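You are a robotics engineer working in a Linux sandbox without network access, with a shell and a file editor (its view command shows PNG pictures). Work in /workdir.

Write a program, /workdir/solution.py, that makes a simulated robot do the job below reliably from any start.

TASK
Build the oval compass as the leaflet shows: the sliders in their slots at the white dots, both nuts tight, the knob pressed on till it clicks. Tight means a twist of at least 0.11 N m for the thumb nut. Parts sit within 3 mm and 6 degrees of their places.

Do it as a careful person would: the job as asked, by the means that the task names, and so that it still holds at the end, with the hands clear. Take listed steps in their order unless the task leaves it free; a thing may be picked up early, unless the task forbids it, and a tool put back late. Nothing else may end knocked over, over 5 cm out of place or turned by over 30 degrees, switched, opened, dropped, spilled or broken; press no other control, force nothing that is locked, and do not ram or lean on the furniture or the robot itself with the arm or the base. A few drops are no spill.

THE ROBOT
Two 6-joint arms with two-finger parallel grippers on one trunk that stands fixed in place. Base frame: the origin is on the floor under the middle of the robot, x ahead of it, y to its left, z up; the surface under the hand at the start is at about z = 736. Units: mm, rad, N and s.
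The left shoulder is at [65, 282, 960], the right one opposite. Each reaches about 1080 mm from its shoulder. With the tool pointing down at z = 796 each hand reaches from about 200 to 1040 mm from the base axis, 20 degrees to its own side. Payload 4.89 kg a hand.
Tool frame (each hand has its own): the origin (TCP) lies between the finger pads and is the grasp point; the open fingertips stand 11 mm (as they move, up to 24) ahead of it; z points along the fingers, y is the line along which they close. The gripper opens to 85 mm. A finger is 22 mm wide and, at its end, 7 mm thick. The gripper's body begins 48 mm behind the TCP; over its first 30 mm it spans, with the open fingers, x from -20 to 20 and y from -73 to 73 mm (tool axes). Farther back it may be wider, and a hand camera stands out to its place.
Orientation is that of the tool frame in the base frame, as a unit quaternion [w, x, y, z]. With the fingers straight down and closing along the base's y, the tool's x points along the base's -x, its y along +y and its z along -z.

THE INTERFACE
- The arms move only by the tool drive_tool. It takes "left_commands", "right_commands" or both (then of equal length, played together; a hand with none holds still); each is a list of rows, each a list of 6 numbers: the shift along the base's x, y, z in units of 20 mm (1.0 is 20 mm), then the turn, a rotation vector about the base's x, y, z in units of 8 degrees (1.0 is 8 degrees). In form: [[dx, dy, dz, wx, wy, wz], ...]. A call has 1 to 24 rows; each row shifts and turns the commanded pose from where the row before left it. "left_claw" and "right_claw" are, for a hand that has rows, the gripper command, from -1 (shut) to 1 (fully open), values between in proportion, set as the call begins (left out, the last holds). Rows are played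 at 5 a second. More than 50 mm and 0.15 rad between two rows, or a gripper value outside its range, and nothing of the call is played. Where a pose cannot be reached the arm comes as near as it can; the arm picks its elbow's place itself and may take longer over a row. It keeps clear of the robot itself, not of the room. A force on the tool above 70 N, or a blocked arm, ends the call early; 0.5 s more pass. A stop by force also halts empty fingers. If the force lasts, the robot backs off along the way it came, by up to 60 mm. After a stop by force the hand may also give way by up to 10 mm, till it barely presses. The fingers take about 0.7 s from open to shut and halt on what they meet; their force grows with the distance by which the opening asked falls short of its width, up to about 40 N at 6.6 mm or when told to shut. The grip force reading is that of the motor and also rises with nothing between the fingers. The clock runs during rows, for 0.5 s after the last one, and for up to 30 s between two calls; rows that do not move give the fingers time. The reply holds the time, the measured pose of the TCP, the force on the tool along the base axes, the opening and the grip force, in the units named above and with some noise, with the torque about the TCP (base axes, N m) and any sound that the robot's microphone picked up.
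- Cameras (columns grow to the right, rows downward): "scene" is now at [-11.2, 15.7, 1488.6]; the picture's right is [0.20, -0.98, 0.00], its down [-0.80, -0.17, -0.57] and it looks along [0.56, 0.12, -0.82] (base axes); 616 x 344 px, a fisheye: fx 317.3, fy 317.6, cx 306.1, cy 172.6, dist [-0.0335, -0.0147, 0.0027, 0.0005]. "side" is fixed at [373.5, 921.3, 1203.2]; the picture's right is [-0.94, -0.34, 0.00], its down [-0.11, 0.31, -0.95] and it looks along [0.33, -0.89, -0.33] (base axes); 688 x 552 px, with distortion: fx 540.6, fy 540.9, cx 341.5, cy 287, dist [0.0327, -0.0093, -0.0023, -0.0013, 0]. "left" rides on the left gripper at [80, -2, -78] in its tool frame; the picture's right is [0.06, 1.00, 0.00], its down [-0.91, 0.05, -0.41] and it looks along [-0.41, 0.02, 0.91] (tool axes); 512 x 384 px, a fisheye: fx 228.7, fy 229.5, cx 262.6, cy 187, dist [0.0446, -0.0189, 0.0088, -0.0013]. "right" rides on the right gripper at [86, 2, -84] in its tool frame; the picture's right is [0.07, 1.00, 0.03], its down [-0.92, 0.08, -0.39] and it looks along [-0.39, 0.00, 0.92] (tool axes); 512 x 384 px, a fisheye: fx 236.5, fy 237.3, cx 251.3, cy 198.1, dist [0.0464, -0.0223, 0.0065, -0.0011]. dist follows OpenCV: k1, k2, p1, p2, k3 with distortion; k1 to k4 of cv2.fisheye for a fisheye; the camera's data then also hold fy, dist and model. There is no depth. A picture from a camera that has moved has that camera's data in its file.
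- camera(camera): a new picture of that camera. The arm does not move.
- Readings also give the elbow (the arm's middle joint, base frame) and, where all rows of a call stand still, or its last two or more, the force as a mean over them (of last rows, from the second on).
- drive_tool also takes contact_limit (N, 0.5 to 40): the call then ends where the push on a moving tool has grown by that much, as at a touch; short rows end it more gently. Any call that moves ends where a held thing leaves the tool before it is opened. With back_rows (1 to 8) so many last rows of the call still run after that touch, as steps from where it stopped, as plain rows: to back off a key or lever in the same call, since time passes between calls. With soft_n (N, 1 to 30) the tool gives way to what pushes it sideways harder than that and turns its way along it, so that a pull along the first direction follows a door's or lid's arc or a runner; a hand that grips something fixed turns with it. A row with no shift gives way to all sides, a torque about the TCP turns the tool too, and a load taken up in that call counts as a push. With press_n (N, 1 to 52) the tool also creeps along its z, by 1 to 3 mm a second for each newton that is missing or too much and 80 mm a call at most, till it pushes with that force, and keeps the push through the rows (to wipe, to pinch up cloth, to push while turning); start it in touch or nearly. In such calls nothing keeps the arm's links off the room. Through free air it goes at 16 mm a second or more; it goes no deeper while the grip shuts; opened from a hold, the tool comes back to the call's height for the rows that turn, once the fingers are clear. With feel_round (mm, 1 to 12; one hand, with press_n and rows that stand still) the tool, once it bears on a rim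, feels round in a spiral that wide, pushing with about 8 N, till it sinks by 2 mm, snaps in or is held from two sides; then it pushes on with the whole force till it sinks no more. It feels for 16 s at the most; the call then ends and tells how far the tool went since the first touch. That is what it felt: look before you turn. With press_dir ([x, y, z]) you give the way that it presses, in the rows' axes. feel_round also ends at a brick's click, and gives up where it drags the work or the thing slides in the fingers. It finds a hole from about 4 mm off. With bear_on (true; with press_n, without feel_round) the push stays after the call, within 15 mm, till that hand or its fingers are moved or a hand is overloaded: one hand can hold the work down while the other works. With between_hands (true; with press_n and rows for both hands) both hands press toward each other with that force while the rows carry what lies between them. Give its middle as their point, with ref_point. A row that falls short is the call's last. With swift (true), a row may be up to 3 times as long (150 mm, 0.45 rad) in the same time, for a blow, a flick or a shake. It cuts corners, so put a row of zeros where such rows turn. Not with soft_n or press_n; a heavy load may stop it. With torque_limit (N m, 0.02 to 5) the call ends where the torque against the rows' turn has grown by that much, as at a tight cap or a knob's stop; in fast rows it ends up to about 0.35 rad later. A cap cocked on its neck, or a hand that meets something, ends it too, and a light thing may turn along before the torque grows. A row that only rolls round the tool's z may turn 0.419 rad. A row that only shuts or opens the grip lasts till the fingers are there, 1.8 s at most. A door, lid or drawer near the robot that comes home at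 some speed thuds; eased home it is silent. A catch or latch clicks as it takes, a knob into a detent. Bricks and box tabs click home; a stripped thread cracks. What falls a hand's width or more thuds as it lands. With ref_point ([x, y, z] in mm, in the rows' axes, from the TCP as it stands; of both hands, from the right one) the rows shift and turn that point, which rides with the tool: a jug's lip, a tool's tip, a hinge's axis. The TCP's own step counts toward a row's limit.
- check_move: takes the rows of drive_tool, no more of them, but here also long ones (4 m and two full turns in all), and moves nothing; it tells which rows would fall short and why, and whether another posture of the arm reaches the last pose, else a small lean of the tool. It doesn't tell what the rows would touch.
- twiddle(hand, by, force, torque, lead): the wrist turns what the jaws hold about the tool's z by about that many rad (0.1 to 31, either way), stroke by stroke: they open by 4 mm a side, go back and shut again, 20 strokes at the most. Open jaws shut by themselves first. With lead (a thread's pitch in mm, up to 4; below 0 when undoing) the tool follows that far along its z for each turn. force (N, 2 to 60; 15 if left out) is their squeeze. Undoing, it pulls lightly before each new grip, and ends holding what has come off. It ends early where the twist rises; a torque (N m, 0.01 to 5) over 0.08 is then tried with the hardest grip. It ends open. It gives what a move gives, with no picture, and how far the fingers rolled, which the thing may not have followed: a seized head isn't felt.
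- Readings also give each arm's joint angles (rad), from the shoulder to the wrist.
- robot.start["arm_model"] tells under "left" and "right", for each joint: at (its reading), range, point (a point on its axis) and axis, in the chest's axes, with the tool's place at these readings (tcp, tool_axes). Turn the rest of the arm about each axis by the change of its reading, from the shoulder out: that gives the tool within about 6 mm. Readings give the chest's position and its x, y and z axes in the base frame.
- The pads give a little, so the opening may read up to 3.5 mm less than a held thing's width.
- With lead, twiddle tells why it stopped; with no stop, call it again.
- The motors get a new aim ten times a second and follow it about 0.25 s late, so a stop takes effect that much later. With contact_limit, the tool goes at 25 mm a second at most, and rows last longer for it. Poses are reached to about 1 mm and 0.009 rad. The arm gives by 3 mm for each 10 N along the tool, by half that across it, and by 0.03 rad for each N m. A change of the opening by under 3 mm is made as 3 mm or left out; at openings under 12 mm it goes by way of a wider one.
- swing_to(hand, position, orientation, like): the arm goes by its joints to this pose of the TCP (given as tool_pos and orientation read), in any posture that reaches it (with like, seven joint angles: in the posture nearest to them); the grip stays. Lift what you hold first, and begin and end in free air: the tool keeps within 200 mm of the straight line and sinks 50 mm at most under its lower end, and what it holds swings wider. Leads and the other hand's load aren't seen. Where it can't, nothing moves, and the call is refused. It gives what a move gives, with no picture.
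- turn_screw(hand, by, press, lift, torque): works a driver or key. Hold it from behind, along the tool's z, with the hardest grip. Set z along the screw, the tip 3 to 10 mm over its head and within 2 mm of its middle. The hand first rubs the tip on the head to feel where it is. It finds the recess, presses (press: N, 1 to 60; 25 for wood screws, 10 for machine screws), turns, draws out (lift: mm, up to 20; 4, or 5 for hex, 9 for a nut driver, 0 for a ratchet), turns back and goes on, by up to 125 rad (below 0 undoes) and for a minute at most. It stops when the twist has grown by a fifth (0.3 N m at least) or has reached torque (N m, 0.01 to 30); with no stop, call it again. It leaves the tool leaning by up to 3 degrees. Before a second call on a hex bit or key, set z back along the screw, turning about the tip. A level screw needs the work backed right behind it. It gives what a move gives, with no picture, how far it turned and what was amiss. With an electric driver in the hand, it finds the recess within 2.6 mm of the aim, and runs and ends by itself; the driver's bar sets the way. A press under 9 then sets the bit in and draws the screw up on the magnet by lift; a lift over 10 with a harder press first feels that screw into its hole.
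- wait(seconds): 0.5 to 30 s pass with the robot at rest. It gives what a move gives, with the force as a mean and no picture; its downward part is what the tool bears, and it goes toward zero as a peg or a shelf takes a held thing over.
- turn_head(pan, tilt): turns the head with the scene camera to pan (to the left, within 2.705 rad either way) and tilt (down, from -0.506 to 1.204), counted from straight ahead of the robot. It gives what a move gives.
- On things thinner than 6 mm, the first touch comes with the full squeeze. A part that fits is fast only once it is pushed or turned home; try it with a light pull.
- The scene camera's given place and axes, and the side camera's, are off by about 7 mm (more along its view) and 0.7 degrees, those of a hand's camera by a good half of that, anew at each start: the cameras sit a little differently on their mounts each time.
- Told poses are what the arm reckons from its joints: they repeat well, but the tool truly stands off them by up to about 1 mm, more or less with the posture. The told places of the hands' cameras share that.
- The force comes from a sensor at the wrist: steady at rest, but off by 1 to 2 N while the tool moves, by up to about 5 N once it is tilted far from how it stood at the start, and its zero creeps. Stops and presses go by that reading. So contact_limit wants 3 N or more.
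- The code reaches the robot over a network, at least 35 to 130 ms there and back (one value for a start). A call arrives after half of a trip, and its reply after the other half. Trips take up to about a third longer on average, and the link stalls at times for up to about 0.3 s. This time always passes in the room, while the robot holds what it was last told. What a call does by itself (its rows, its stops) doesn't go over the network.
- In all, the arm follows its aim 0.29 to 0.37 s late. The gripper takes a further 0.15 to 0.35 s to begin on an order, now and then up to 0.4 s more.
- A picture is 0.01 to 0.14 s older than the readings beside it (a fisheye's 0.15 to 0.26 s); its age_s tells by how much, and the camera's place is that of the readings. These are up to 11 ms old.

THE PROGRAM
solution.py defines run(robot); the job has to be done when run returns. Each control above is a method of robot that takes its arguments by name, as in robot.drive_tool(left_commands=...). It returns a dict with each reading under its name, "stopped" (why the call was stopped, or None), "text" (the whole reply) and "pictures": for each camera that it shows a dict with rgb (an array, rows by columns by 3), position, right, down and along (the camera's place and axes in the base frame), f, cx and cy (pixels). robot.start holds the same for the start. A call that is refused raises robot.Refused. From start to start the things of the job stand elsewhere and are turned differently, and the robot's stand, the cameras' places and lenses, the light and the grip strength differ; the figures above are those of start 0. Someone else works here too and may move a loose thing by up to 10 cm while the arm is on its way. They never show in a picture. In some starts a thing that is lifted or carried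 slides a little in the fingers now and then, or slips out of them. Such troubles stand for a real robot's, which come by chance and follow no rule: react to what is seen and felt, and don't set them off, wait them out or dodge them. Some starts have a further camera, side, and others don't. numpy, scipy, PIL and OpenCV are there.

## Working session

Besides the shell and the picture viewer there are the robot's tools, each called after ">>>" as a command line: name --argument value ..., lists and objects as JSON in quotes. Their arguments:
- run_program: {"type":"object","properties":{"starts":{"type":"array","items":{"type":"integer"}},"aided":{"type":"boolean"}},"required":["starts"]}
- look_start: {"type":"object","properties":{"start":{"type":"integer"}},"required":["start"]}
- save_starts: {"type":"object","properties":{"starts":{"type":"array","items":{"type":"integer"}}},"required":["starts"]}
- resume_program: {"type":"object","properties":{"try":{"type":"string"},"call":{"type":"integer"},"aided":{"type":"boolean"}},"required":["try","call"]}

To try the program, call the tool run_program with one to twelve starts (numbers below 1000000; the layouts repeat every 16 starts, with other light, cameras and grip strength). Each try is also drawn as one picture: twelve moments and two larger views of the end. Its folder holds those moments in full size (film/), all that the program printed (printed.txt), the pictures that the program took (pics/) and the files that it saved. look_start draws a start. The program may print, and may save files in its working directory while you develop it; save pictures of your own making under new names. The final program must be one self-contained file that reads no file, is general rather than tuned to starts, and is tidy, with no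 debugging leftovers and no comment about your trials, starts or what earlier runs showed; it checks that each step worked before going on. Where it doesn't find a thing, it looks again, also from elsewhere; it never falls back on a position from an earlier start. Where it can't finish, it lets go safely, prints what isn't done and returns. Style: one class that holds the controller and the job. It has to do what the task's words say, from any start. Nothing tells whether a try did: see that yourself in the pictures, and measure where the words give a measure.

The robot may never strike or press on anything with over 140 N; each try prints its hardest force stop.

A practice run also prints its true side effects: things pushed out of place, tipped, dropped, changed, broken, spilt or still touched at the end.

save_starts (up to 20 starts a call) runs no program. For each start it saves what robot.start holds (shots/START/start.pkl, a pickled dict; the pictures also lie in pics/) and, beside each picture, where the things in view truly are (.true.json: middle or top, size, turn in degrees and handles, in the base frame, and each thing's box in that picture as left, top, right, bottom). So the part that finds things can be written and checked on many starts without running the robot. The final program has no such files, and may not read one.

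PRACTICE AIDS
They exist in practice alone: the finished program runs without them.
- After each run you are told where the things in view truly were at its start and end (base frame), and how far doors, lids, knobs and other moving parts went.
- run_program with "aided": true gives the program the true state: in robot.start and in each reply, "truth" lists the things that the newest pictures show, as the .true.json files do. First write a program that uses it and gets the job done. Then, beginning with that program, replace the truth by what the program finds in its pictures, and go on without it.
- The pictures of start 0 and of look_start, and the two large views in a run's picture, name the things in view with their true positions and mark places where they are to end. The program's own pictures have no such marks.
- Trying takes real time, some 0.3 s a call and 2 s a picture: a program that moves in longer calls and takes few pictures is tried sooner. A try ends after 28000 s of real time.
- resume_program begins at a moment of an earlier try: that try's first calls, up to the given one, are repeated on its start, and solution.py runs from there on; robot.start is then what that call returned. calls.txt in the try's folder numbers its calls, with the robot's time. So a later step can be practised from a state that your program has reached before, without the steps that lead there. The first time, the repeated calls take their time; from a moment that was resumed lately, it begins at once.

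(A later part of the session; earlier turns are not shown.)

```bash
cd /workdir && sed -n 800,1200p src/d_job.py; cat src/z_debug.py
```

```text
    def fit_slider(self, index):
        slider, seat = self.sliders[index], SLIDER_SEATS[index]
        run_in = SLOT_ENTRY - length(seat[:2, 3])
        if not slider.seated:
            self.install(slider, lambda: self.on(self.disc, seat @ shift(run_in, 0, 0)),
                         shift(10, -10, DISC_TOP), DISC_TOP - SLOT_FLOOR)
            self.held, slider.seated = None, True
            self.drive([STILL] * 2, gap=STUD_WIDTH + 8)
            self.drive([STILL] * 2, gap=0)
            self.probe(shift(-run_in * self.scale * self.on(self.disc, seat)[:3, 0]) @ self.pose(), 3.0)
            self.let_go()
        for tries in range(4):
            if (not any(self.see_slider(self.check(seat @ shift(x, 0, 0)), slider, seat) for x in (-12, 15))
                    or self.slider_errors()[index] > (run_in - 5) * self.scale and tries > 0):
                slider.seated = False
                raise RuntimeError("the slider is not in its slot")
            if self.slider_errors()[index] < 0.8 + 0.2 * tries:
                return
            self.nudge(slider, self.on(self.disc, seat), shift(0, 0, 12) @ turn(Z, 90), STUD_WIDTH)
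        raise RuntimeError("the slider does not stay at its dots")

    def fit_arm(self):
        def seat():
            near, far = (self.on(slider, shift(0, 0, NECK_TOP))[:3, 3] for slider in self.sliders)
            return (shift((near + far) / 2) @ turn(Z, heading(far - near))
                    @ shift(-np.mean(STUD_HOLES) * self.scale, 0, 0))

        if not self.arm.seated:
            if self.retrying:
                self.set_aside(self.arm)
                self.fit_slider(0)
                self.fit_slider(1)
            self.install(self.arm, seat, shift(10, -15, DISC_TOP), STUD_TOP - NECK_TOP)
            self.arm.seated = True
            self.let_go()
        self.true_up()

    def true_up(self):
        """Checks that the sliders stand at their dots, and swings the arm till they do."""
        for tries in range(4):
            self.check(ARM_SEAT @ shift(-10, 0, ARM_TOP))
            if max(self.slider_errors()) < 1.2 + 0.25 * tries:
                return
            height, width = (15, KNOB_WIDTH) if self.knob.seated else (9, STUD_WIDTH)
            riders = [(part, inv(self.arm.pose) @ part.pose) for part in self.parts[4:] if part.seated]
            self.nudge(self.arm, self.on(self.disc, ARM_SEAT), shift(PIN, 0, height), width)
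            for part, mount in riders:
                part.pose = self.arm.pose @ mount
        raise RuntimeError("the sliders do not stay at their dots")

    def fit_nut(self, index):
        nut, place = self.nuts[index], shift(STUD_HOLES[index], 0, ARM_TOP + THREAD_LENGTH)
        if not nut.seated:
            self.install(nut, lambda: self.on(self.arm, place), ARM_SEAT @ place,
                         STUD_TOP - NECK_TOP - ARM_TOP - THREAD_LENGTH)
            self.held, nut.seated, nut.turns = None, True, 0.0
            self.count_turns(nut, 0.0)
        elif not nut.fast:
            self.confirm(nut, place)
            self.travel(raised(self.round_nut(nut, 0.0), 22), NUT_WIDTH * self.scale + 10)
            if self.probe(self.round_nut(nut, 0.0)) > 3:
                raise RuntimeError("the fingers met something on their way to the nut")
        if not nut.fast:
            self.run_down(nut)
            self.let_go(8)
        self.true_up()

    def count_turns(self, nut, angle):
        """Follows the nut along its thread as it is turned by this angle."""
        nut.turns += angle / (2 * np.pi)
        left = np.clip(THREAD_LENGTH - nut.turns * THREAD_PITCH, 0, THREAD_LENGTH)
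        nut.pose = shift(nut.pose[:2, 3], (ARM_SEAT[2, 3] + ARM_TOP + left) * self.scale)

    def round_nut(self, nut, roll):
        """The tool's pose with the fingers round the nut's head."""
        return self.upright(nut.pose[:3, 3] + (5.5 + tip_length(NUT_WIDTH)) * Z, roll)

    def take_nut(self, nut, roll):
        """Opens round the nut, rolls the wrist to this angle and centres it on the nut."""
        self.unload()
        rows = rolling(roll - roll_of(self.hand, self.pose()))
        self.drive([STILL] + rows, gap=NUT_WIDTH * self.scale + 8)
        self.align(self.round_nut(nut, roll))

    def stroke(self, nut, angle, twist):
        """Turns the nut by an angle, or till it resists with this twist; tells whether it did. A
        push on it keeps the disc from turning along."""
        width = NUT_WIDTH * self.scale
        self.take_nut(nut, -angle / 2)
        stopped = self.drive([STILL] + rolling(angle), gap=width - 3.5, press_n=8, torque_limit=twist)
        if self.reading("finger_gap") < width - 2.5:
            raise RuntimeError("the jaws did not close on the nut")
        self.count_turns(nut, roll_of(self.hand, self.pose()) + angle / 2)
        return bool(stopped)

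    def tighten(self, nut):
        """Turns on in small steps; tells whether the twist at the wrist got high enough."""
        self.take_nut(nut, -1.0)
        self.drive([STILL] * 5, gap=0, press_n=15)
        slack = self.reading("moment")[2]
        for _ in range(20):
            self.drive(rolling(0.035))
            if self.reading("moment")[2] - max(slack, 0) > TIGHT_TWIST:
                self.unload()
                return True
        return False

    def run_down(self, nut):
        """Screws the nut tight. One that binds before it is down is screwed back for a new start."""
        if not any(self.stroke(nut, STROKE, 0.1) and self.tighten(nut) for _ in range(12)):
            raise RuntimeError("the nut does not get tight")
        if nut.turns * THREAD_PITCH < 0.5 * THREAD_LENGTH:
            for _ in range(int(nut.turns * 2 * np.pi / STROKE) + 1):
                self.stroke(nut, -STROKE, 0.5)
            nut.turns = max(nut.turns, 0.0)
            raise RuntimeError("the nut binds before it is down")
        nut.fast = True

    def fit_knob(self):
        place = shift(PIN, 0, ARM_TOP)
        if not self.knob.seated:
            self.install(self.knob, lambda: self.on(self.arm, place), ARM_SEAT @ place, PIN_TOP - ARM_TOP)
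            self.knob.seated = True
            self.let_go()
            self.knob.pose = self.on(self.arm, place)
        if not self.knob.fast:
            self.confirm(self.knob, place)
            self.press_knob()
        self.true_up()

    def press_knob(self):
        """Presses on the knob with shut fingers, harder each time, till it clicks."""
        top = self.upright(self.on(self.knob, shift(0, 0, KNOB_TOP))[:3, 3] + tip_length(0) * Z)
        self.travel(raised(top, 14), gap=0)
        self.align(raised(top, 8))
        if not 0.5 < self.probe(raised(top, -5), 1.5) < 10:
            raise RuntimeError("the knob is not on its pin")
        for force in (20, 30, 40, 52):
            if not self.clicked:
                self.drive([STILL] * 6, press_n=force)
        self.unload()
        self.rise(25)
        if not self.clicked:
            raise RuntimeError("the knob did not click")
        self.knob.fast = True

    def fit_pencil(self):
        place = shift(PENCIL_HOLE, 0, ARM_TOP - COLLAR_FOOT)
        if not self.pencil.seated:
            self.install(self.pencil, lambda: self.on(self.arm, place), ARM_SEAT @ shift(40, 0, ARM_TOP),
                         COLLAR_FOOT)
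            self.pencil.seated = True
            self.let_go()
            self.pencil.pose = self.on(self.arm, place)
        self.confirm(self.pencil, shift(PENCIL_HOLE - 15, 0, ARM_TOP))
        self.true_up()

    # ------------------------------------------------------------ the job

    def recover(self):
        """Leaves the hand empty and clear of the work."""
        if self.held and self.held is not self.disc:
            self.put_down()
        else:
            self.let_go()

    def attempt(self, name, step, *arguments):
        """Tries a step till it works, with a new look round now and then; tells whether it did."""
        for tries in range(TRIES + 1):
            self.retrying = tries > 0
            try:
                if self.retrying:
                    self.recover()
                if tries % 5 == 4 and step != self.park:
                    self.survey()
                if tries < TRIES:
                    step(*arguments)
                    return True
            except (RuntimeError, self.robot.Refused) as trouble:
                print(f"{name}: {trouble}")
        return False

    def build(self):
        steps = [("disc", self.lay_out_disc), ("first slider", self.fit_slider, 0),
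                 ("second slider", self.fit_slider, 1), ("arm", self.fit_arm),
                 ("first nut", self.fit_nut, 0), ("second nut", self.fit_nut, 1),
                 ("knob", self.fit_knob), ("pencil", self.fit_pencil)]
        self.attempt("making room", self.park)
        self.hand = HANDS[1]
        while steps and self.attempt(*steps[0]):
            del steps[0]
        self.attempt("hands clear", self.park)
        print("Not done: " + ", ".join(step[0] for step in steps) if steps else "The compass is built.")


def run(robot):
    CompassBuilder(robot).build()


CHAOS=("slider","arm","nut","knob","pencil")
OVER=85
import pickle, time, traceback, gzip
np.set_printoptions(suppress=True)
NAMES={'disc':'slotted disc','slider':'stud slider','arm':'drawing arm','nut':'thumb nut','knob':'guide knob','pencil':'collared pencil'}
def fmt(x):
    if isinstance(x,SimpleNamespace):
        if hasattr(x,'kind'): return x.kind
        if hasattr(x,'stands'): return f"grip(lean {180-angle_between(x.tool[:3,2],Z):.0f} cost {x.cost:.1f} direct {getattr(x,'direct',None)} at {carry(x.tool,24*Z).round(1)})"
        if hasattr(x,'score'): return f"sight({x.score:.2f} {x.place.round()})"
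        if hasattr(x,'rgb'): return f"v{x.n}"
        return 'ns'
    if isinstance(x,np.ndarray):
        if x.shape==(4,4): return f"<{x[:3,3].round(1)} h{heading(x[:3,0]):.1f} t{angle_between(x[:3,2],Z):.1f}>"
        return str(x.round(1)) if x.size<8 else 'arr'
    if isinstance(x,(tuple,list)): return '('+', '.join(map(fmt,x))+')' if len(x)<7 else f'[{len(x)}]'
    if isinstance(x,float): return f'{x:.2f}'
    return 'fn' if callable(x) else str(x)
class Spy:
    def __init__(s,r): s.r=r; s.start=r.start; s.Refused=r.Refused; s.n=0; s.truth=[]
    def __getattr__(s,k):
        def f(**kw):
            out=getattr(s.r,k)(**kw); s.n+=1
            if k=='camera': s.truth=out.get('truth') or []; s.pic=out['pictures'][kw['camera']]
            return out
        return f
class Debug(CompassBuilder):
    depth=0; nv=0; logf=None
    def log(s,*a):
        if Debug.logf is None: Debug.logf=open('log.txt','w')
        print(f"{s.robot.n:3d} {s.state['time']:5.0f}",' '*s.depth,*a,file=Debug.logf,flush=True)
    def versus(s,part):
        if part.pose is None: return f'{part.kind} None'
        c=np.vstack(s.bodies(part.kind)); lo=c.min(0)*(1,1,0); m=carry(part.pose,(lo+c.max(0))/2)+s.table[s.hand]*Z
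        ts=[t for t in s.robot.truth if t['name']==NAMES[part.kind]]
        if not ts: return f'{part.kind} {fmt(part.pose)}'
        t=min(ts,key=lambda t:length(m-t['centre']))
        return f"{part.kind} {fmt(part.pose)} ERR {(m-t['centre']).round(1)} true yaw {t['yaw']} tilt {t['tilt']}"
    def snap(s):
        v=super().snap(); v.n=Debug.nv; Debug.nv+=1
        pic=dict(s.robot.pic); pic['rgb']=cv2.imencode('.png',np.asarray(pic['rgb'],np.uint8))[1]
        pickle.dump(dict(pic=pic,hand=s.hand,state={k:x for k,x in s.state.items() if k!='pictures'},truth=s.robot.truth,call=s.robot.n,
            me={k:(x.astype(np.uint8) if k=='heights' else x) for k,x in vars(s).items() if k not in('robot','state','depth')}),gzip.open(f'v{v.n:03d}.pkl','wb',1))
        s.log(f'snap v{v.n}',s.hand,fmt(s.pose())); return v
    def drive(s,rows,gap=None,**k):
        try:
            if CHAOS and s.held and s.held.kind in CHAOS and not k and len(rows)>5:
                if not hasattr(Debug,'rng'): Debug.rng=np.random.default_rng(int(abs(s.robot.start['pictures']['left']['f'])*1000)); Debug.done=[]
                xy=s.held.pose[:2,3]+20*np.cumsum(np.array(rows)[:,:2],0)
                ok=[j for j in range(1,len(rows)-3) if length(xy[j]-s.disc.pose[:2,3])<OVER and length(xy[j]-xy[0])>3]
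                if ok and not any(p is s.held for p in Debug.done) and Debug.rng.random()<0.5:
                    Debug.done.append(s.held); i=int(Debug.rng.choice(ok)); print('CHAOS',s.held.kind,s.robot.n)
                    super().drive(rows[:i]); super().drive(rows[i:i+4],s.reading('finger_gap')+5); super().drive([STILL]*2,0); rows=rows[i+4:]+[STILL]
            return super().drive(rows,gap,**k)
        finally:
            if k or s.state['stopped'] or s.state.get('heard') or gap==0: s.log('drive',len(rows),gap and round(gap,1),k,fmt(s.pose()),'F',s.reading('ft_force'),'M',s.reading('moment')[2],'gap',s.reading('finger_gap'),(s.state['stopped'] or '')[:70],s.state.get('heard') or '')
def spy(name,after=None):
    def f(s,*a,**k):
        s.depth+=1
        try: out=getattr(CompassBuilder,name)(s,*a,**k)
        except RuntimeError as e:
            s.depth-=1; s.log(name,fmt(a),'RAISED',e); raise
        s.depth-=1; s.log(name,fmt(a),'->',fmt(out),after(s,*a) if after else ''); return out
    setattr(Debug,name,f)
for n in 'choose_grip probe insert put_down nudge tighten true_up lay_out_disc fit_slider fit_arm fit_nut fit_knob fit_pencil sight_part recover grasp best_work_place set_aside slide_disc confirm stroke free_spot shove'.split(): spy(n)
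spy('fit'); spy('align',lambda s,p:f'off {s.off_by(p):.2f}')
spy('measure',lambda s,p,*a:s.versus(p)); spy('see_disc',lambda s,v:s.versus(s.disc))
spy('see_slider',lambda s,v,p,*a:s.versus(p)+fmt(s.slider_errors())); spy('see_arm',lambda s,v:s.versus(s.arm)+fmt(s.slider_errors()))
spy('see_held',lambda s,*v:s.versus(s.held))
spy('calibrate',lambda s,h:f"{s.mount[h][:3,3].round(2)} {(cv2.Rodrigues(s.mount[h][:3,:3])[0].ravel()*100).round(2)} table {s.table[h]:.2f} k {s.scale:.4f} ")
spy('survey',lambda s:'\n      '+'\n      '.join(s.versus(p) for p in s.parts))
def run(robot):
    t=time.time(); b=Debug(Spy(robot))
    try: b.build()
    except Exception: b.log(traceback.format_exc()); print('CRASH',traceback.format_exc()[-300:])
    finally: print('views',Debug.nv,'real',round(time.time()-t),'cpu',round(time.process_time()))
```

```bash
cd /workdir && cat src/a_geometry.py
```

```text
"""Builds the oval compass: disc, two sliders, drawing arm, two nuts, knob and pencil.

Lengths are in mm and poses are 4 x 4 matrices. The parts' shapes are given for a kit of
scale 1; the scale of the kit at hand is measured on the disc's white dots.
"""
import itertools
from operator import itemgetter
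from types import SimpleNamespace

import cv2
import numpy as np
from numpy.linalg import inv
from scipy import ndimage
from scipy.optimize import least_squares
from scipy.spatial import cKDTree
from scipy.spatial.transform import Rotation

HANDS = ("left", "right")
SIDE = {"left": 1.0, "right": -1.0}
X, Y, Z = np.eye(3)
DOWN = np.diag([-1.0, 1.0, -1.0, 1.0])
first = itemgetter(0)


# ---------------------------------------------------------------- geometry

def shift(*offset):
    pose = np.eye(4)
    pose[:3, 3] = np.hstack(offset)
    return pose


def spin(rotation_vector):
    pose = np.eye(4)
    pose[:3, :3] = cv2.Rodrigues(np.asarray(rotation_vector, float))[0]
    return pose


def turn(axis, degrees):
    return spin(axis * np.radians(degrees))


def raised(pose, height):
    return shift(0, 0, height) @ pose


def resized(pose, scale):
    return shift(pose[:3, 3] * (scale - 1)) @ pose


def carry(pose, points):
    return np.asarray(points, float) @ pose[:3, :3].T + pose[:3, 3]


def carry_each(poses, points):
    return np.asarray(points, float) @ poses[:, :3, :3].transpose(0, 2, 1) + poses[:, None, :3, 3]


def length(vectors):
    return np.linalg.norm(vectors, axis=-1)


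def unit(vectors):
    return vectors / (length(vectors)[..., None] + 1e-12)


def wrap(degrees, period=360.0):
    return (degrees + period / 2) % period - period / 2


def heading(vector):
    return np.degrees(np.arctan2(vector[1], vector[0]))


def angle_between(u, v):
    return np.degrees(np.arccos(np.clip(np.sum(unit(u) * unit(v), axis=-1), -1, 1)))


def level(pose):
    """The pose with its place and heading kept and its lean taken out."""
    return shift(pose[:3, 3]) @ turn(Z, heading(pose[:3, 0]))


def twists(step):
    return np.array([turn(Z, angle) for angle in range(0, 360, step)])


def passing_distance(points, start, ends):
    """How near, seen from above, each line from the start to one of the ends comes to the points."""
    lines, offsets = (ends - start)[..., None, :2], (points - start[..., None, :])[..., :2]
    shares = np.clip(np.sum(offsets * lines, -1) / (np.sum(lines ** 2, -1) + 1e-9), 0, 1)
    return length(offsets - shares[..., None] * lines).min(-1)


def circle(radius, z, x=0.0, count=32):
    angles = np.arange(count) * 2 * np.pi / count
    return np.c_[x + radius * np.cos(angles), radius * np.sin(angles), np.full(count, z)]


def turned(*profile, x=0.0):
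    """A convex body of revolution, from (radius, height) pairs."""
    return np.vstack([circle(radius, z, x) for radius, z in profile])


def block(quarter, low, high):
    """A convex prism, from the corners of one quarter of its outline."""
    return np.array([(sx * x, sy * y, z) for x, y in quarter
                     for sx in (-1, 1) for sy in (-1, 1) for z in (low, high)], float)


# ---------------------------------------------------------------- the kit

DISC_RADIUS, PLATFORM_RADIUS, SLOT_FLOOR, DISC_TOP, SLOT_ENTRY = 78.0, 55.5, 8.0, 16.0, 71.5
DOTS = np.array([(-14, -40, DISC_TOP), (14, -40, DISC_TOP),
                 (30, -14, DISC_TOP), (30, 14, DISC_TOP)])
NECK_TOP, STUD_TOP, ARM_TOP, PIN_TOP = 8.5, 28.5, 6.0, 17.0
NUT_TOP, KNOB_TOP, COLLAR_FOOT, PENCIL_IN_HOLDER = 14.0, 24.0, 21.0, 14.5
STUD_WIDTH, NUT_WIDTH, KNOB_WIDTH = 6.0, 24.6, 18.0
STUD_HOLES, PIN, PENCIL_HOLE = (-72.5, -22.5), 17.5, 72.5
THREAD_LENGTH, THREAD_PITCH = 6.0, 1.0

# Places on the disc. A slider's x points out of its slot.
SLIDER_SEATS = (shift(0, -40, SLOT_FLOOR) @ turn(Z, -90), shift(30, 0, SLOT_FLOOR))


def swung(degrees):
    """The arm's pose on the disc when it is swung by this much from where the leaflet has it."""
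    bearing = heading((30, 40)) - degrees
    return (shift(0, -50 * np.sin(np.radians(bearing)), SLOT_FLOOR + NECK_TOP) @ turn(Z, bearing)
            @ shift(-STUD_HOLES[0], 0, 0))


ARM_SEAT = swung(0)

# Each part is a union of convex bodies; its origin is the middle of its underside.
BODIES = {
    "disc": [np.vstack([circle(DISC_RADIUS, z, count=96) for z in (2, SLOT_FLOOR)]),
             turned((PLATFORM_RADIUS, SLOT_FLOOR), (PLATFORM_RADIUS, DISC_TOP))],
    "slider": [block([(14, 6), (10, 8)], 0, 4.2), block([(14, 2.6), (10, 4.6)], 4.2, NECK_TOP),
               turned((3, NECK_TOP), (3, 27), (1.9, STUD_TOP))],
    "arm": [block([(84.5, 11)], 0, ARM_TOP), turned((3, ARM_TOP), (3, 15.5), (1.8, PIN_TOP), x=PIN)],
    "nut": [turned((7, 0), (7, 4.5)), turned((12.45, 4.5), (12.45, NUT_TOP))],
    "knob": [turned((9, 0), (9, 21), (5.5, KNOB_TOP))],
    "pencil": [turned((3.5, 33), (3.5, 76)), turned((7.6, COLLAR_FOOT), (7.6, 33)),
               turned((0.3, 0), (3.5, 12), (3.5, COLLAR_FOOT))],
}
# How many of its bodies make a part's outline, and the least and most area that its colour covers.
OUTLINED = {"disc": 1, "slider": 3, "arm": 2, "nut": 2, "knob": 1, "pencil": 2}
AREA = {"slider": (140, 800), "arm": (1200, 6000), "nut": (170, 900), "knob": (140, 750),
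        "pencil": (60, 1100)}
# The kind that a part is most easily taken for, and how much brighter than the table it looks.
RIVAL = {"slider": "nut", "nut": "slider"}
SHINE = {"slider": (0.3, 9), "nut": (-9, 0.1)}
# Rims of the holes that show dark.
HOLES = {
    "arm": [circle(3.4, ARM_TOP, x) for x in STUD_HOLES] + [circle(3.9, ARM_TOP, PENCIL_HOLE)],
    "nut": [circle(3.2, NUT_TOP)],
}
# The ways in which a part can rest, the upright one first.
RESTS = {
    "disc": [np.eye(4)],
    "slider": [np.eye(4), shift(0, 0, 8.7) @ turn(X, 102), shift(0, 0, 14) @ turn(Y, 90)],
    "arm": [np.eye(4)],
    "nut": [np.eye(4), shift(0, 0, 12.4) @ turn(Y, 90), shift(0, 0, NUT_TOP) @ turn(Y, 180)],
    "knob": [np.eye(4), shift(0, 0, 9) @ turn(Y, 90), shift(0, 0, KNOB_TOP) @ turn(Y, 180)],
    "pencil": [shift(0, 0, PENCIL_IN_HOLDER), shift(0, 0, 10.7) @ turn(Y, 95.5)],
}
# Further ways in which it can rest on the disc: on the rim, on the top, or with an edge in a slot.
PERCHES = {kind: [raised(rest, height) for rest in RESTS[kind] for height in (SLOT_FLOOR, DISC_TOP)]
           for kind in ("slider", "nut", "knob", "pencil")}
PERCHES["slider"] += [shift(0, 0, 13.9) @ turn(X, 51), shift(0, 0, 15.3) @ turn(X, 70)]
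# The turn about its own z after which a part counts as the same.
SYMMETRY = {"disc": 360, "slider": 180, "arm": 360, "nut": 15, "knob": 15, "pencil": 15}


def shape(kind, scale):
    """The bodies that make a part's outline."""
    return [body * scale for body in BODIES[kind][:OUTLINED[kind]]]


def coloured(kind, scale):
    """The bodies that have the colour by which a part is told."""
    return [turned((4.2, 33), (4.2, 76)) * scale] if kind == "pencil" else shape(kind, scale)


def middle_of(kind):
    corners = np.vstack(coloured(kind, 1))
    return (corners.min(0) + corners.max(0)) / 2


def hold(point, angles, width, depth, face=(11, 0), floor=1.0, cost=0.0, play=12.0, cants=(0,)):
    """Ways to hold a part: the jaws open by `play` more than its `width` and close on `point`,
    with their tips up to `depth` beyond it and no lower on the part than `floor`. What they close
    on reaches as far aside and up from the point as `face` says. With a cant, the part is put down
    leaning by that much, and rights itself."""
    return [SimpleNamespace(point=np.array(point, float), angle=angle, width=width, depth=depth,
                            face=face, floor=floor, cost=cost + 0.4 * abs(cant), play=play, cant=cant)
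            for angle in angles for cant in cants]


HOLDS = {
    "disc": sum((hold(carry(turn(Z, angle), (0, 31.5, DISC_TOP)), (angle, angle + 180), 50.5, 5.5,
                      floor=9.5, play=5.5) for angle in (0, 90, 180, 270)), []),
    "slider": (hold((0, 0, 19), (0, 180), STUD_WIDTH, 7.5, (0, 6), floor=5.5)
               + hold((0, 0, 21), (90, 270), STUD_WIDTH, 9.5, (0, 4), floor=9, cost=12)
               + hold((0, 0, 10.5), (90, 270), 28, 4, (0, 0), cost=12, cants=(22, -22))),
    "arm": sum((hold((x, 0, ARM_TOP), (0, 180), 22, 5, cost=abs(x + 10) / 8)
                for x in range(-70, 71, 15)), []),
    "nut": hold((0, 0, 9), (0, 180), NUT_WIDTH, 4, (3, 4), cants=(0, 22, -22)),
    "knob": hold((0, 0, 14), (0, 180), KNOB_WIDTH, 6, (2, 5)),
    "pencil": (hold((0, 0, 53), (0, 180), 7, 17, (1, 11), floor=35)
               + hold((0, 0, 27), (0, 180), 15.2, 5, (2, 0), floor=35, cost=5)),
}


# ---------------------------------------------------------------- the robot's build

TABLE_GUESS = 738.0
LEFT_SHOULDER = np.array([60.0, 420.0, 960.0 - TABLE_GUESS])
HAND_LENGTH, WRIST_OFFSET, WRIST_LINK, ARM_REACH, ROLL_REACH = 242.0, 134.0, 100.0, 797.0, 2.85
STIFFNESS = 2.8  # N for each mm that the arm gives along the tool


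def tip_length(gap):
    """How far the fingertips stand ahead of the TCP at this opening."""
    return float(np.interp(gap, (0, 12, 25, 40, 60, 85), (24.2, 24.5, 24.0, 22.6, 18.9, 11.2)))


def gripper_bodies(gap):
    """Fingers, linkages and palm as convex bodies in the tool frame."""
    inner, tip = gap / 2, tip_length(gap)
    finger = [(11, inner, tip), (11, inner + 7.5, tip), (11, inner + 14, tip - 8),
              (11, inner + 16, tip - 23), (11, inner, tip - 38), (12, inner + 18, tip - 38)]
    linkage = [(14, inner, tip - 38), (14, inner + 22, tip - 38), (14, inner + 42, tip - 50),
               (20, inner, tip - 50), (20, min(inner + 55, 75), -55), (20, 0, -55)]
    bodies = [np.array([(sx * x, sy * y, z) for x, y, z in body for sx in (-1, 0, 1)], float)
              for body in (finger, linkage) for sy in (-1, 1)]
    return bodies + [np.vstack([block([(20, 45)], -78, -48), block([(30, 60)], -80, -70)])]


def hand_points(gap):
    """Points that span the gripper, its camera and the wrist, in the tool frame."""
    camera = [(x, y, z) for x in (65, 87, 108) for y in (-22, 0, 22) for z in (-68, -108)]
    wrist = [circle(radius, z, count=10) for radius, z in ((42, -85), (45, -150), (60, -242))]
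    return np.vstack(gripper_bodies(gap) + wrist + [camera])


def clears_table(poses):
    """Whether at all these tool poses everything behind the fingers stays off the table."""
    points = hand_points(30)
    return carry_each(poses, points[points[:, 2] < 0])[..., 2].min() > 8


def wrist_axes(hand, places, aheads):
    """For tools at these places that point these ways: the tool's x and y at zero roll, the end
    of the forearm as seen from the shoulder, and the normal of the plane that the arm bends in."""
    wrist = places - HAND_LENGTH * aheads - LEFT_SHOULDER * (1, SIDE[hand], 1)
    offset = np.arcsin(WRIST_OFFSET / np.maximum(length(wrist[..., :2]), WRIST_OFFSET))
    bearing = np.arctan2(wrist[..., 1], wrist[..., 0]) + SIDE[hand] * offset
    normal = np.stack([-np.sin(bearing), np.cos(bearing), 0 * bearing], -1)
    x = unit(np.cross(normal, aheads))
    return x, np.cross(aheads, x), wrist + WRIST_LINK * x + SIDE[hand] * WRIST_OFFSET * normal, normal


def roll_of(hand, poses):
    x, y, _, _ = wrist_axes(hand, poses[..., :3, 3], poses[..., :3, 2])
    return np.arctan2(np.sum(poses[..., :3, 0] * y, -1), np.sum(poses[..., :3, 0] * x, -1))


def in_reach(hand, poses, headroom=40.0):
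    """Whether the arm takes these tool poses with ease, with its wrist well over the table and
    away from the other arm."""
    aheads = poses[..., :3, 2]
    _, _, forearm, normal = wrist_axes(hand, poses[..., :3, 3], aheads)
    return ((length(forearm + headroom * Z) < ARM_REACH) & (length(forearm[..., :2]) > 280)
            & (forearm[..., 2] + LEFT_SHOULDER[2] > 140) & (np.abs(roll_of(hand, poses)) < ROLL_REACH)
            & (np.abs(np.sum(aheads * normal, -1)) < 0.8) & (aheads[..., 2] < -0.3)
            & (SIDE[hand] * (poses[..., 1, 3] - HAND_LENGTH * aheads[..., 1]) > -360))


def overreach(hand, poses):
    """For each tool pose, the level step by which it lies beyond the arm's length."""
    forearm = wrist_axes(hand, poses[:, :3, 3], poses[:, :3, 2])[2]
    excess = length(forearm[:, :2]) - np.sqrt(ARM_REACH ** 2 - forearm[:, 2] ** 2)
    return unit(forearm * (X + Y)) * np.maximum(excess, 0)[:, None]


def reaches_down(hand, places):
    """Whether the hand can work at these places with its fingers straight down."""
    poses = np.tile(DOWN, np.shape(places)[:-1] + (1, 1))
    poses[..., :3, 3] = places * (X + Y) + 60 * Z
    return in_reach(hand, poses)


def way(hand, start, end, count):
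    """Poses on a straight way between two, on which the wrist's roll stays within its range."""
    shares = np.linspace(0, 1, count + 1)[:, None]
    places, aheads = (start[:3, i] + shares * (end[:3, i] - start[:3, i]) for i in (3, 2))
    rolls = roll_of(hand, start) * (1 - shares) + roll_of(hand, end) * shares
    x, y, _, _ = wrist_axes(hand, places, unit(aheads))
    x = x * np.cos(rolls) + y * np.sin(rolls)
    poses = np.tile(np.eye(4), (count + 1, 1, 1))
    poses[:, :3] = np.stack([x, np.cross(unit(aheads), x), unit(aheads), places], -1)
    return poses


def rows_between(hand, start, end, step):
    """The rows of drive_tool that lead from one pose to another, `step` mm at most in each."""
    count = max(1, int(np.ceil(length(end[:3, 3] - start[:3, 3]) / step)))
    while True:
        poses = way(hand, start, end, count)
        turns = Rotation.from_matrix(poses[1:, :3, :3] @ poses[:-1, :3, :3].transpose(0, 2, 1))
        if turns.magnitude().max() < 0.145:
            shifts = np.diff(poses[:, :3, 3], axis=0)
            return np.c_[shifts / 20, turns.as_rotvec(degrees=True) / 8].tolist()
        count += 1


def rolling(angle):
    """The rows that roll an upright tool about its own z by this angle, in rad."""
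    count = max(1, int(np.ceil(abs(angle) / 0.4)))
    return [[0, 0, 0, 0, 0, -np.degrees(angle / count) / 8]] * count
```

```bash
cd /workdir && cat src/b_vision.py src/c_search.py
```

```text
# ---------------------------------------------------------------- pictures

def read_picture(picture):
    """A view: the picture's colours, its lens and the camera's pose as it is told."""
    u, _, vt = np.linalg.svd(np.array([picture[k] for k in ("right", "down", "along")], float).T)
    told = shift(picture["position"])
    told[:3, :3] = u @ vt
    rgb = np.asarray(picture["rgb"], np.float32)
    logs = np.log(cv2.GaussianBlur(rgb, (0, 0), 0.7) + 10)
    tint = np.dstack([logs[..., 0] - logs[..., 1], logs[..., 2] - logs[..., 1], logs.mean(2)])
    return SimpleNamespace(
        rgb=rgb, tint=tint, told=told, pose=told, dist=np.asarray(picture["dist"], float)[:4],
        focal=np.array([picture["f"], picture.get("fy", picture["f"])]),
        centre=np.array([picture["cx"], picture["cy"]]))


def lens_stretch(view, angle):
    return np.polyval(np.r_[view.dist[::-1], 1], angle ** 2)


def project(view, points):
    local = (np.asarray(points, float) - view.pose[:3, 3]) @ view.pose[:3, :3]
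    radius = length(local[..., :2]) + 1e-9
    angle = np.arctan2(radius, local[..., 2])
    spread = angle * lens_stretch(view, np.minimum(angle, 1.5)) / radius
    return view.centre + view.focal * local[..., :2] * spread[..., None]


def sight(view, pixels):
    """The directions, in the base frame, in which these pixels look."""
    flat = (np.asarray(pixels, float) - view.centre) / view.focal
    angle = bent = length(flat)
    for _ in range(5):
        angle = bent / lens_stretch(view, angle)
    local = np.concatenate([unit(flat) * np.sin(angle)[..., None], np.cos(angle)[..., None]], -1)
    return local @ view.pose[:3, :3].T


def at_height(view, pixels, z):
    rays, eye = sight(view, pixels), view.pose[:3, 3]
    return eye + rays * ((z - eye[2]) / np.minimum(rays[..., 2], -0.05))[..., None]


def sample(image, pixels):
    """The image's values at these pixels; zero outside it."""
    pixels = np.asarray(pixels, np.float32)
    count = pixels.size // 2
    rows = np.resize(pixels, (count // 512 + 1, 512, 2))
    values = cv2.remap(np.asarray(image, np.float32), rows, None, cv2.INTER_LINEAR)
    return values.reshape((-1,) + image.shape[2:])[:count].reshape(pixels.shape[:-1] + image.shape[2:])


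def grow(mask, pixels):
    """The mask widened by so many pixels, or narrowed where the number is negative."""
    kernel = cv2.getStructuringElement(cv2.MORPH_ELLIPSE, (2 * abs(pixels) + 1,) * 2)
    return (cv2.dilate if pixels > 0 else cv2.erode)(mask.astype(np.uint8), kernel) > 0


def patches(mask, least):
    """The pixels (column, row) of each connected patch of at least this size."""
    count, labels, stats, _ = cv2.connectedComponentsWithStats(mask.astype(np.uint8))
    return [np.argwhere(labels[y:y + h, x:x + w] == i)[:, ::-1] + (x, y)
            for i, (x, y, w, h, area) in enumerate(stats) if i > 0 and area >= least]


def flatten(view, points, towards):
    """A projection about the line of sight to `towards` in which straight lines stay straight."""
    ahead = unit(towards - view.pose[:3, 3])
    across = unit(np.cross(view.pose[:3, 1], ahead))
    local = (points - view.pose[:3, 3]) @ np.array([across, np.cross(ahead, across), ahead]).T
    return local[:, :2] / np.maximum(local[:, 2:], 1.0)


def rim(view, body):
    """The corners of a convex body that lie on its outline, in order."""
    flat = flatten(view, body, body.mean(0)).astype(np.float32)
    return body[cv2.convexHull(flat * 1000, returnPoints=False)[:, 0]]


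def along_loop(corners, spacing):
    """Evenly spaced points of a closed polygon, and its direction at each."""
    closed = np.vstack([corners, corners[:1]])
    steps = np.diff(closed, axis=0)
    way = np.r_[0, np.cumsum(length(steps))]
    marks = np.linspace(0, way[-1], max(int(way[-1] / spacing), 8), endpoint=False) + 1e-3
    side = np.searchsorted(way, marks) - 1
    return closed[side] + unit(steps[side]) * (marks - way[side])[:, None], unit(steps[side])


def draw(view, bodies):
    """The mask of the pixels that these convex bodies cover."""
    mask = np.zeros(view.rgb.shape[:2], np.uint8)
    for body in bodies:
        loop = project(view, along_loop(rim(view, body), 1.5)[0])
        loop += 0.4 * unit(loop.mean(0) - loop)
        cv2.fillPoly(mask, [np.round(loop * 8).astype(np.int32)], 1, shift=3)
    return mask > 0


def sort_colours(view, table_tint):
    """Sorts the view's pixels by how their colour differs from the table's. A kind of part gets
    several masks, since sheen and shade change its look."""
    red, blue = (view.tint[..., i] - table_tint[i] for i in (0, 1))
    calm_red, calm_blue = (cv2.GaussianBlur(c, (0, 0), 0.9) for c in (red, blue))
    like_table = (np.abs(calm_red + 0.03) < 0.13) & (np.abs(calm_blue) < 0.12) & view.clear
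    light = view.tint[..., 2]
    usual = np.median(light[like_table]) if like_table.any() else table_tint[2]
    weight, total = (cv2.blur(cv2.blur(like_table * c, (41, 41)), (41, 41))
                     for c in (np.ones_like(light), light))
    shine = light - (total + 0.02 * usual) / (weight + 0.02)
    grey = (red > -0.1) & (red < 0.45) & (blue > -0.08) & (blue < 0.4) & (red - blue < 0.33)
    greens = [(red < -0.12) & (blue < hue * red) & (red + blue < -0.35) for hue in (0.25, 0.5)]
    neutral = grey & ((shine < -0.6) | (shine > 0.28) | (calm_red + calm_blue > 0.15))
    warmth = np.where(grey, 0, red - np.minimum(blue, 0) * 0.3)
    view.shine = shine
    view.table = like_table & (shine < 0.28) & (shine > -0.6)
    view.teal = (red < np.clip(0.4 * blue, 0, 0.1) - 0.25) & ~greens[0] & view.clear
    view.masks = {"slider": [neutral & (shine > least) for least in (0.08, -0.3)],
                  "nut": [neutral & (shine < most) for most in (0.5, 0.08)],
                  "pencil": greens,
                  "arm": [warmth > least for least in (0.3, 0.6, 0.9)],
                  "knob": [(red > 0.65) & (blue > -0.3 * red), (red > 0.9) & (blue > -0.55 * red)]}


def outline(view, bodies, holes, spacing):
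    """Points on the outline of a union of convex bodies and on the rims of its holes, with their
    pixels, the outward normals in the picture and which of them belong to a hole."""
    middle = np.vstack(bodies).mean(0)
    rims = [rim(view, body) for body in bodies]
    found = []
    for i, corners in enumerate(rims + holes):
        is_hole = i >= len(rims)
        points, ways = along_loop(corners, 0.8 if is_hole else spacing)
        pixels = project(view, points)
        normals = unit(project(view, points + 0.1 * ways) - pixels)[:, ::-1] * (1, -1)
        normals *= np.sign(np.sum(normals * (pixels - pixels.mean(0)))) * (-1 if is_hole else 1)
        shows = np.ones(len(points), bool)
        flat = flatten(view, points, middle)
        for other in ([] if is_hole else rims[:i] + rims[i + 1:]):
            fence = flatten(view, other, middle)
            out = unit(np.roll(fence, -1, 0) - fence)[:, ::-1] * (1, -1)
            out *= np.sign(np.sum(out * (fence - fence.mean(0))))
            shows &= (flat @ out.T - np.sum(fence * out, 1)).max(1) > 0.001
        found.append([a[shows] for a in (points, pixels, normals, np.full(len(points), is_hole))])
    return [np.concatenate(column) for column in zip(*found)]


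def find_edges(view, pixels, normals, is_hole, inside, clear, reach):
    """How far along each normal the part's true edge lies, and whether one was found there.
    The part's colours are learnt from the pixels `inside`, the background's from around them."""
    weights = np.array([1.0, 1.0, 0.45], np.float32)
    steps = np.arange(-reach - 2.5, reach + 2.75, 0.5)
    lines = pixels[:, None] + normals[:, None] * steps[:, None]
    tints = sample(view.tint, lines)
    distances = []
    for region in (grow(inside, -1), grow(inside, reach + 7) & ~grow(inside, 2)):
        colours = view.tint[region & clear] * weights
        if len(colours) < 12:
            return np.zeros(len(pixels)), np.zeros(len(pixels), bool)
        colours = colours[np.linspace(0, len(colours) - 1, 300).astype(int)]
        distances.append(cKDTree(colours).query(tints * weights, [10])[0][..., 0] ** 3 + 1e-9)
    likeness = distances[1] / (distances[0] + distances[1])
    likeness[is_hole] = 1.5 * tints[is_hole, :, 2]
    sums = np.cumsum(likeness, 1)
    fall = (sums[:, 4:-6] - sums[:, :-10] - sums[:, 9:-1] + sums[:, 5:-5]) / 4
    best = np.argmax(fall - 0.15 * np.abs(steps[5:-5]) / reach, 1)
    offsets = steps[5:-5][best]
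    found = fall[np.arange(len(best)), best] > 0.35
    fine = np.linspace(-2, 2, 9)
    for _ in range(2):
        lines = pixels[:, None] + normals[:, None] * (offsets[:, None] + fine)[..., None]
        colours = sample(view.rgb, lines)
        colours = colours + 2 * (colours @ (0.3, 0.59, 0.11))[..., None]
        change = colours[:, 0] - colours[:, -1]
        share = np.einsum("nkc,nc->nk", colours - colours[:, -1:], change)
        share /= np.sum(change ** 2, 1)[:, None] + 1
        offsets = offsets + np.clip(0.5 * (share.sum(1) - 0.5) - 2, -0.8, 0.8)
    return offsets, found & (sample(clear, lines).min(1) > 0.9)


def fit_pose(views, bodies, pose, slack, holes=(), hidden=(), reaches=(7, 4, 2, 2), pivot=None):
    """Moves a pose till the bodies' outline lies on the edges in the views.

    `slack` tells how far it may plausibly be off, along (mm) and about (degrees) the axes of
    `pivot`. What the `hidden` bodies cover is left out. Returns the pose and the share of the
    visible outline that has an edge on it."""
    pivot = shift(carry(pose, np.vstack(bodies).mean(0))) if pivot is None else pivot
    slack = np.r_[slack[:3], np.radians(slack[3:])] + 1e-6
    spacing = max(0.8, np.ptp(np.vstack(bodies), axis=0).max() / 70)
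    clear = [view.clear & ~grow(draw(view, hidden), 3) for view in views]
    moved, match = np.zeros(6), 0.0
    for reach in reaches:
        placed, rims = [carry(pose, b) for b in bodies], [carry(pose, h) for h in holes]
        slopes, errors, visible = [], [], 0
        for view, open_pixels in zip(views, clear):
            facing = unit(view.pose[:3, 3] - pose[:3, 3]) @ pose[:3, 2] > 0.4 and reach <= 4
            points, pixels, normals, is_hole = outline(view, placed, rims if facing else [], spacing)
            offsets, found = find_edges(view, pixels, normals, is_hole, draw(view, placed),
                                        open_pixels, reach)
            visible += np.sum(found | (sample(grow(open_pixels, -3), pixels) > 0.5))
            axes = pivot[:3, :3].T
            motions = [a + 0 * points for a in axes] + [np.cross(a, points - pivot[:3, 3]) for a in axes]
            slope = np.sum((project(view, points + 1e-4 * np.array(motions)) - pixels) * normals, 2)
            slopes.append(slope.T[found] / 1e-4)
            errors.append(offsets[found])
        slopes, errors = np.vstack(slopes), np.concatenate(errors)
        if len(errors) < 12:
            return pose, 0.0
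        step = np.zeros(6)
        for width in np.geomspace(reach, 0.25 * reach, 6):
            weight = 0.5 / (1 + ((errors - slopes @ step) / width) ** 2) ** 2
            step = np.linalg.solve(slopes.T @ (slopes * weight[:, None]) + np.diag(slack ** -2),
                                   slopes.T @ (errors * weight) - moved / slack ** 2)
        moved += step
        pose = pivot @ shift(step[:3]) @ spin(step[3:]) @ inv(pivot) @ pose
        match = np.sum(np.abs(errors - slopes @ step) < 1.0) / visible
    return pose, match


# ---------------------------------------------------------------- finding things

def overlap(view, bodies, patch):
    """How well the bodies' outline covers a patch of pixels once their middles coincide (from 0
    to 1), and by how many pixels it has to shift for that."""
    corners = [project(view, body) for body in bodies]
    origin = np.vstack(corners).min(0) - 2
    width, height = np.minimum(np.vstack(corners).max(0) - origin + 3, 600).astype(int)
    canvas = np.zeros((height, width), np.uint8)
    for points in corners:
        points = points - origin + 0.4 * unit(points.mean(0) - points)
        cv2.fillConvexPoly(canvas, cv2.convexHull(np.round(points * 8).astype(np.int32)), 1, shift=3)
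    moments = cv2.moments(canvas)
    offset = patch.mean(0) - origin - np.array([moments["m10"], moments["m01"]]) / moments["m00"]
    cells = np.clip(np.round(patch - origin - offset).astype(int), 0, (width - 1, height - 1))
    shared = canvas[cells[:, 1], cells[:, 0]].sum(dtype=float)
    return shared / (moments["m00"] + len(patch) - shared), offset


def surroundings(patch):
    around = patch + 5 * unit(patch - patch.mean(0))
    return around[cKDTree(patch).query(around)[0] > 2]


def guess_poses(view, patch, kind, scale):
    """For each way in which a part of this kind can rest: how well it explains the patch, and in
    what pose. The best comes first."""
    bodies, middle = coloured(kind, scale), middle_of(kind) * scale
    bearing = heading(np.linalg.eigh(np.cov(at_height(view, patch, 8)[:, :2].T))[1][:, 1])
    shine = np.median(view.shine[patch[:, 1], patch[:, 0]])
    doubt = 0.4 * abs(shine - np.clip(shine, *SHINE.get(kind, (-9, 9))))
    perches = PERCHES.get(kind, []) if sample(view.teal, surroundings(patch)).mean() > 0.35 else []
    guesses = []
    for rest in (resized(rest, scale) for rest in RESTS[kind] + perches):
        height = carry(rest, middle)[2]
        spot = at_height(view, patch.mean(0), height)
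        is_round = SYMMETRY[kind] < 90 and abs(rest[2, 2]) > 0.9
        poses = [shift(spot) @ turn(Z, bearing + angle) @ shift(-carry(rest, middle)) @ rest
                 for angle in range(0, 1 if is_round else 360, 15)]
        score, offset, pose = max(((*overlap(view, [carry(pose, body) for body in bodies], patch), pose)
                                   for pose in poses), key=first)
        guesses.append((score - doubt, shift(at_height(view, patch.mean(0) + offset, height) - spot) @ pose))
    return sorted(guesses, key=first, reverse=True)


def sightings(view, kind, scale, hidden=()):
    """The ways in which patches of the view may be a part of this kind. Each has a score, a pose,
    the place of the part's middle in that pose, and all poses that are likely for its patch."""
    collar = view.masks["nut"][0] & (kind == "pencil")
    ground = np.maximum(view.table | view.teal | collar, 0.5 * view.masks["arm"][0])
    shown = view.clear & ~grow(draw(view, hidden), 1)
    found = []
    for mask in view.masks[kind]:
        solid = grow(grow(grow(mask & shown, 1), -2), 1)
        for patch in patches(ndimage.binary_fill_holes(solid), 25):
            distance = length(at_height(view, patch.mean(0), 8) - view.pose[:3, 3])
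            if (not AREA[kind][0] < len(patch) * (distance / view.focal[0]) ** 2 < AREA[kind][1]
                    or sample(mask, patch).mean() < 0.6):
                continue
            guesses = guess_poses(view, patch, kind, scale)
            guesses = [guess for guess in guesses if in_zone(guess[1][:3, 3])]
            if not guesses or kind in RIVAL and (
                    guess_poses(view, patch, RIVAL[kind], scale)[0][0] > guesses[0][0] + 0.03):
                continue
            apart = min(1.0, 0.4 + sample(ground, surroundings(patch)).mean())
            guesses = [guess for guess in guesses if guess[0] > guesses[0][0] - 0.2]
            found += [SimpleNamespace(score=apart * score + 0.04 * (pose[2, 2] > 0.9), pose=pose,
                                      place=carry(pose, middle_of(kind) * scale),
                                      guesses=[other for _, other in guesses]) for score, pose in guesses]
    return found


def bore_evidence(view, pose, scale):
    """Above zero where a knob in this pose shows a dark bore in its foot, or none in its top."""
    facing = unit(view.pose[:3, 3] - pose[:3, 3]) @ pose[:3, 2]
    rings = [carry(pose, circle(radius, KNOB_TOP * (facing > 0)) * scale) for radius in (1.2, 5)]
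    middle, around = sample(view.tint[..., 2], project(view, np.array(rings))).mean(1)
    return -facing * (max(around - middle, 0) - 0.1 * facing ** 2)


def in_zone(places):
    """Whether these places lie on the part of the table that is the kit's."""
    return np.all((places[..., :2] > (330, -480)) & (places[..., :2] < (1170, 480)), axis=-1)


def meeting_point(eyes, places):
    """The point nearest to the lines of sight from these eyes through these places."""
    across = [np.eye(3) - np.outer(ray, ray) for ray in unit(np.subtract(places, eyes))]
    pull = 1e-4 * np.eye(3)
    return np.linalg.solve(sum(across) + pull, sum(a @ e for a, e in zip(across, eyes)) + pull @ places[-1])


def sight_disc(view):
    """The likeliest teal circle of the disc's size: its middle, its scale and how much of it shows."""
    pixels = project(view, CELLS + SLOT_FLOOR * Z)
    teal, table = sample(view.teal, pixels), sample(view.table, pixels)
    spread = CELL * np.hypot(*np.mgrid[-22:23, -22:23])
    inner, ring = (np.float32(zone / zone.sum()) for zone in (spread < 74, np.abs(spread - 98) < 10))
    votes = cv2.filter2D(teal - 2 * table, -1, inner) + cv2.filter2D(0.3 * table - teal, -1, ring)
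    centre = CELLS[np.unravel_index(votes.argmax(), votes.shape)]
    radii, spokes = np.arange(50, 105, 0.5), circle(1, 0, count=120)
    lines = project(view, centre + SLOT_FLOOR * Z + spokes[:, None] * radii[:, None])
    ends = (sample(view.teal, lines)[:, :-10] > 0.5) & (sample(view.table, lines)[:, 10:] > 0.5)
    edge = (centre + spokes * (ends * radii[:-10]).max(1)[:, None])[ends.any(1), :2]
    if len(edge) < 25:
        return SimpleNamespace(score=0.0)
    fit = least_squares(lambda c: length(edge - c[:2]) - c[2], np.r_[centre[:2], DISC_RADIUS],
                        loss="cauchy")
    scale = fit.x[2] / DISC_RADIUS
    return SimpleNamespace(score=votes.max() * np.mean(np.abs(fit.fun) < 3) * (abs(scale - 1) < 0.18),
                           place=np.r_[fit.x[:2], 0], scale=scale)


def sight_dots(view, centre):
    """The pixels at the middles of the white dots that show whole on a disc at this place."""
    grey = view.rgb @ np.float32([0.3, 0.59, 0.11])
    dots = []
    for patch in patches(~view.teal, 8):
        if len(patch) > 400:
            continue
        flat = at_height(view, patch, DISC_TOP)[:, :2]
        radii = 2 * np.sqrt(np.abs(np.linalg.eigvalsh(np.cov(flat.T))))
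        if radii[0] < 2 or radii[1] > 5.8 or not 22 < length(flat.mean(0) - centre[:2]) < 54:
            continue
        spot = np.zeros_like(view.teal)
        spot[patch[:, 1], patch[:, 0]] = True
        near, ring = grow(spot, 1), grow(spot, 3) & ~grow(spot, 1)
        low, high = np.median(grey[ring]), np.percentile(grey[spot], 80)
        if high > 1.1 * low and view.teal[ring].mean() > 0.9:
            weights = np.clip(((grey[near] - low) / (high - low) - 0.2) / 0.6, 0, 1)
            dots.append(weights @ np.argwhere(near)[:, ::-1] / weights.sum())
    return np.reshape(dots, (-1, 2))


def fit_dots(pose, dots, scale):
    """The disc's pose, near this one, at which its dots lie at these places. It stays as it is
    where fewer than two of them fit."""
    places = np.r_[(dots - pose[:3, 3])[:, :2] @ (1, 1j), 0]
    pattern = np.r_[DOTS[:, :2] @ (scale, 1j * scale), 0]
    misses = np.abs(np.exp(1j * np.radians(np.arange(360)))[:, None, None] * pattern - places[:, None])
    best = misses[np.minimum(misses.min(2), 5).sum(1).argmin()]
    fits = best.min(1) < 2
    if fits.sum() < 3:
        return pose
    places, pattern = places[fits], pattern[best.argmin(1)][fits]
    angle = np.angle(np.sum((places - places.mean()) * (pattern - pattern.mean()).conj()))
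    centre = places.mean() - np.exp(1j * angle) * pattern.mean()
    return shift(pose[:3, 3] + (centre.real, centre.imag, 0)) @ spin(angle * Z)


def fit_mount(views):
    """From views of the disc: how the camera truly sits against its told pose, where the dots are
    (in the frame of the told poses) and how many sightings of them agree with that."""
    marks, seen = [], []
    for view in views:
        disc = sight_disc(view)
        for pixel in sight_dots(view, disc.place) if disc.score > 0.3 else ():
            place = at_height(view, pixel, DISC_TOP)
            same = [i for i, mark in enumerate(marks) if length(place - disc.place - mark[0]) < 10]
            if not same:
                marks.append((place - disc.place, carry(view.told @ inv(view.pose), place)))
            seen.append((inv(view.told), (same + [len(marks) - 1])[0], pixel))
    if len(seen) < 6:
        return np.eye(4), np.zeros((0, 3)), 0.0
    into_camera, which, pixels = (np.array(column) for column in zip(*seen))
    lens = SimpleNamespace(**vars(views[0]))
    guess = np.r_[np.zeros(6), np.ravel([mark[1] for mark in marks])]
    slack = np.r_[[5] * 3, [0.008] * 3, [50] * 3 * len(marks)]

    def misses(values):
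        lens.pose = shift(values[:3]) @ spin(values[3:6])
        dots = np.c_[values[6:].reshape(-1, 3), np.ones(len(marks))][which]
        local = np.einsum("nij,nj->ni", into_camera, dots)[:, :3]
        return np.r_[(project(lens, local) - pixels).ravel(), 0.15 * (values - guess) / slack]

    fit = least_squares(misses, guess, x_scale=slack, loss="soft_l1", f_scale=0.5)
    fit = least_squares(misses, fit.x, x_scale=slack, loss="cauchy", f_scale=0.3)
    good = length(misses(fit.x)[:pixels.size].reshape(-1, 2)) < 0.7
    sure = np.bincount(which[good], minlength=len(marks)) >= 4
    return lens.pose, fit.x[6:].reshape(-1, 3)[sure], good.mean()


# ---------------------------------------------------------------- room to move

CELL, MAP_CORNER = 5.0, np.array([250.0, -600.0])
CELLS = np.dstack([*(np.mgrid[:200, :240] * CELL + MAP_CORNER[:, None, None]), np.zeros((200, 240))])
LEVELS = np.float32([0, 6, 12, 18, 25, 33, 42, 52, 65, 80, 100, 125, 160, 200, 320])
LOOSE_HEIGHT = LEVELS[6]  # of a thing that has come to lie where the table was bare


def heights_seen(views, known):
    """How high things other than the `known` bodies can at most stand on each cell of the table:
    where a line of sight ends on the bare table, there is nothing on it."""
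    places = CELLS + LEVELS[:, None, None, None] * Z
    free = places[..., 2] == LEVELS[-1]
    for view in views:
        bare = grow(grow(view.table | grow(draw(view, known), 4) & view.clear, 1), -3)
        free |= sample(bare, project(view, places)) > 0.5
    return LEVELS[free.argmax(0)]


def with_bodies(heights, bodies):
    heights = heights.copy()
    for body in bodies:
        corners = np.round((body[:, :2] - MAP_CORNER)[:, ::-1] / CELL * 8).astype(np.int32)
        covered = cv2.fillConvexPoly(np.zeros_like(heights), cv2.convexHull(corners), 1, shift=3)
        heights = np.maximum(heights, covered * np.float32(body[:, 2].max()))
    return heights


def tops(heights, margin, places):
    """The height of what stands within the margin of each of these places."""
    kernel = cv2.getStructuringElement(cv2.MORPH_ELLIPSE, (2 * int(margin / CELL) + 1,) * 2)
    cells = np.clip(np.round((places[..., :2] - MAP_CORNER) / CELL).astype(int), 0,
                    np.subtract(heights.shape, 1))
    return cv2.dilate(heights, kernel)[cells[..., 0], cells[..., 1]]


def depths_in(heights, margin, poses, points):
    """How deep each point, at each pose, lies under the top of what stands within the margin."""
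    places = carry_each(poses, points)
    return tops(heights, margin, places) - places[..., 2]


def detour(hand, heights, margin, poses):
    """A straight way, bent so that it passes over less of what stands on the table."""
    shares = np.linspace(0, 1, len(poses))
    aside = unit(np.cross(Z, (poses[-1] - poses[0])[:3, 3]))
    bends = np.array([np.interp(shares, (0, peak, 1), (0, size, 0))[:, None] * aside
                      for peak in (0.2, 0.5, 0.8) for size in range(-150, 151, 15)])
    ways = np.tile(poses, (len(bends), 1, 1, 1))
    ways[..., :3, 3] += bends
    toil = 8 + tops(heights, margin, ways[..., :3, 3]) + 500 * ~in_reach(hand, ways)
    return ways[np.argmin(toil.mean(1) * length(np.diff(ways[..., :3, 3], axis=1)).sum(1))]


def crowding(heights, poses, points, margins=(0, 10, 20)):
    """A cost for each pose that grows the nearer its points come to what stands on the table."""
    return sum(weight * length(np.clip(depths_in(heights, margin, poses, points), 0, 15))
               for margin, weight in zip(margins, (1.0, 0.25, 0.08)))


def effort(hand, heights, poses, gap):
    """What speaks against each of these tool poses; infinite where it is out of reach."""
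    costs = crowding(heights, poses, hand_points(gap)) + 1.5 * roll_of(hand, poses) ** 2
    return np.where(in_reach(hand, poses), costs, np.inf)
```

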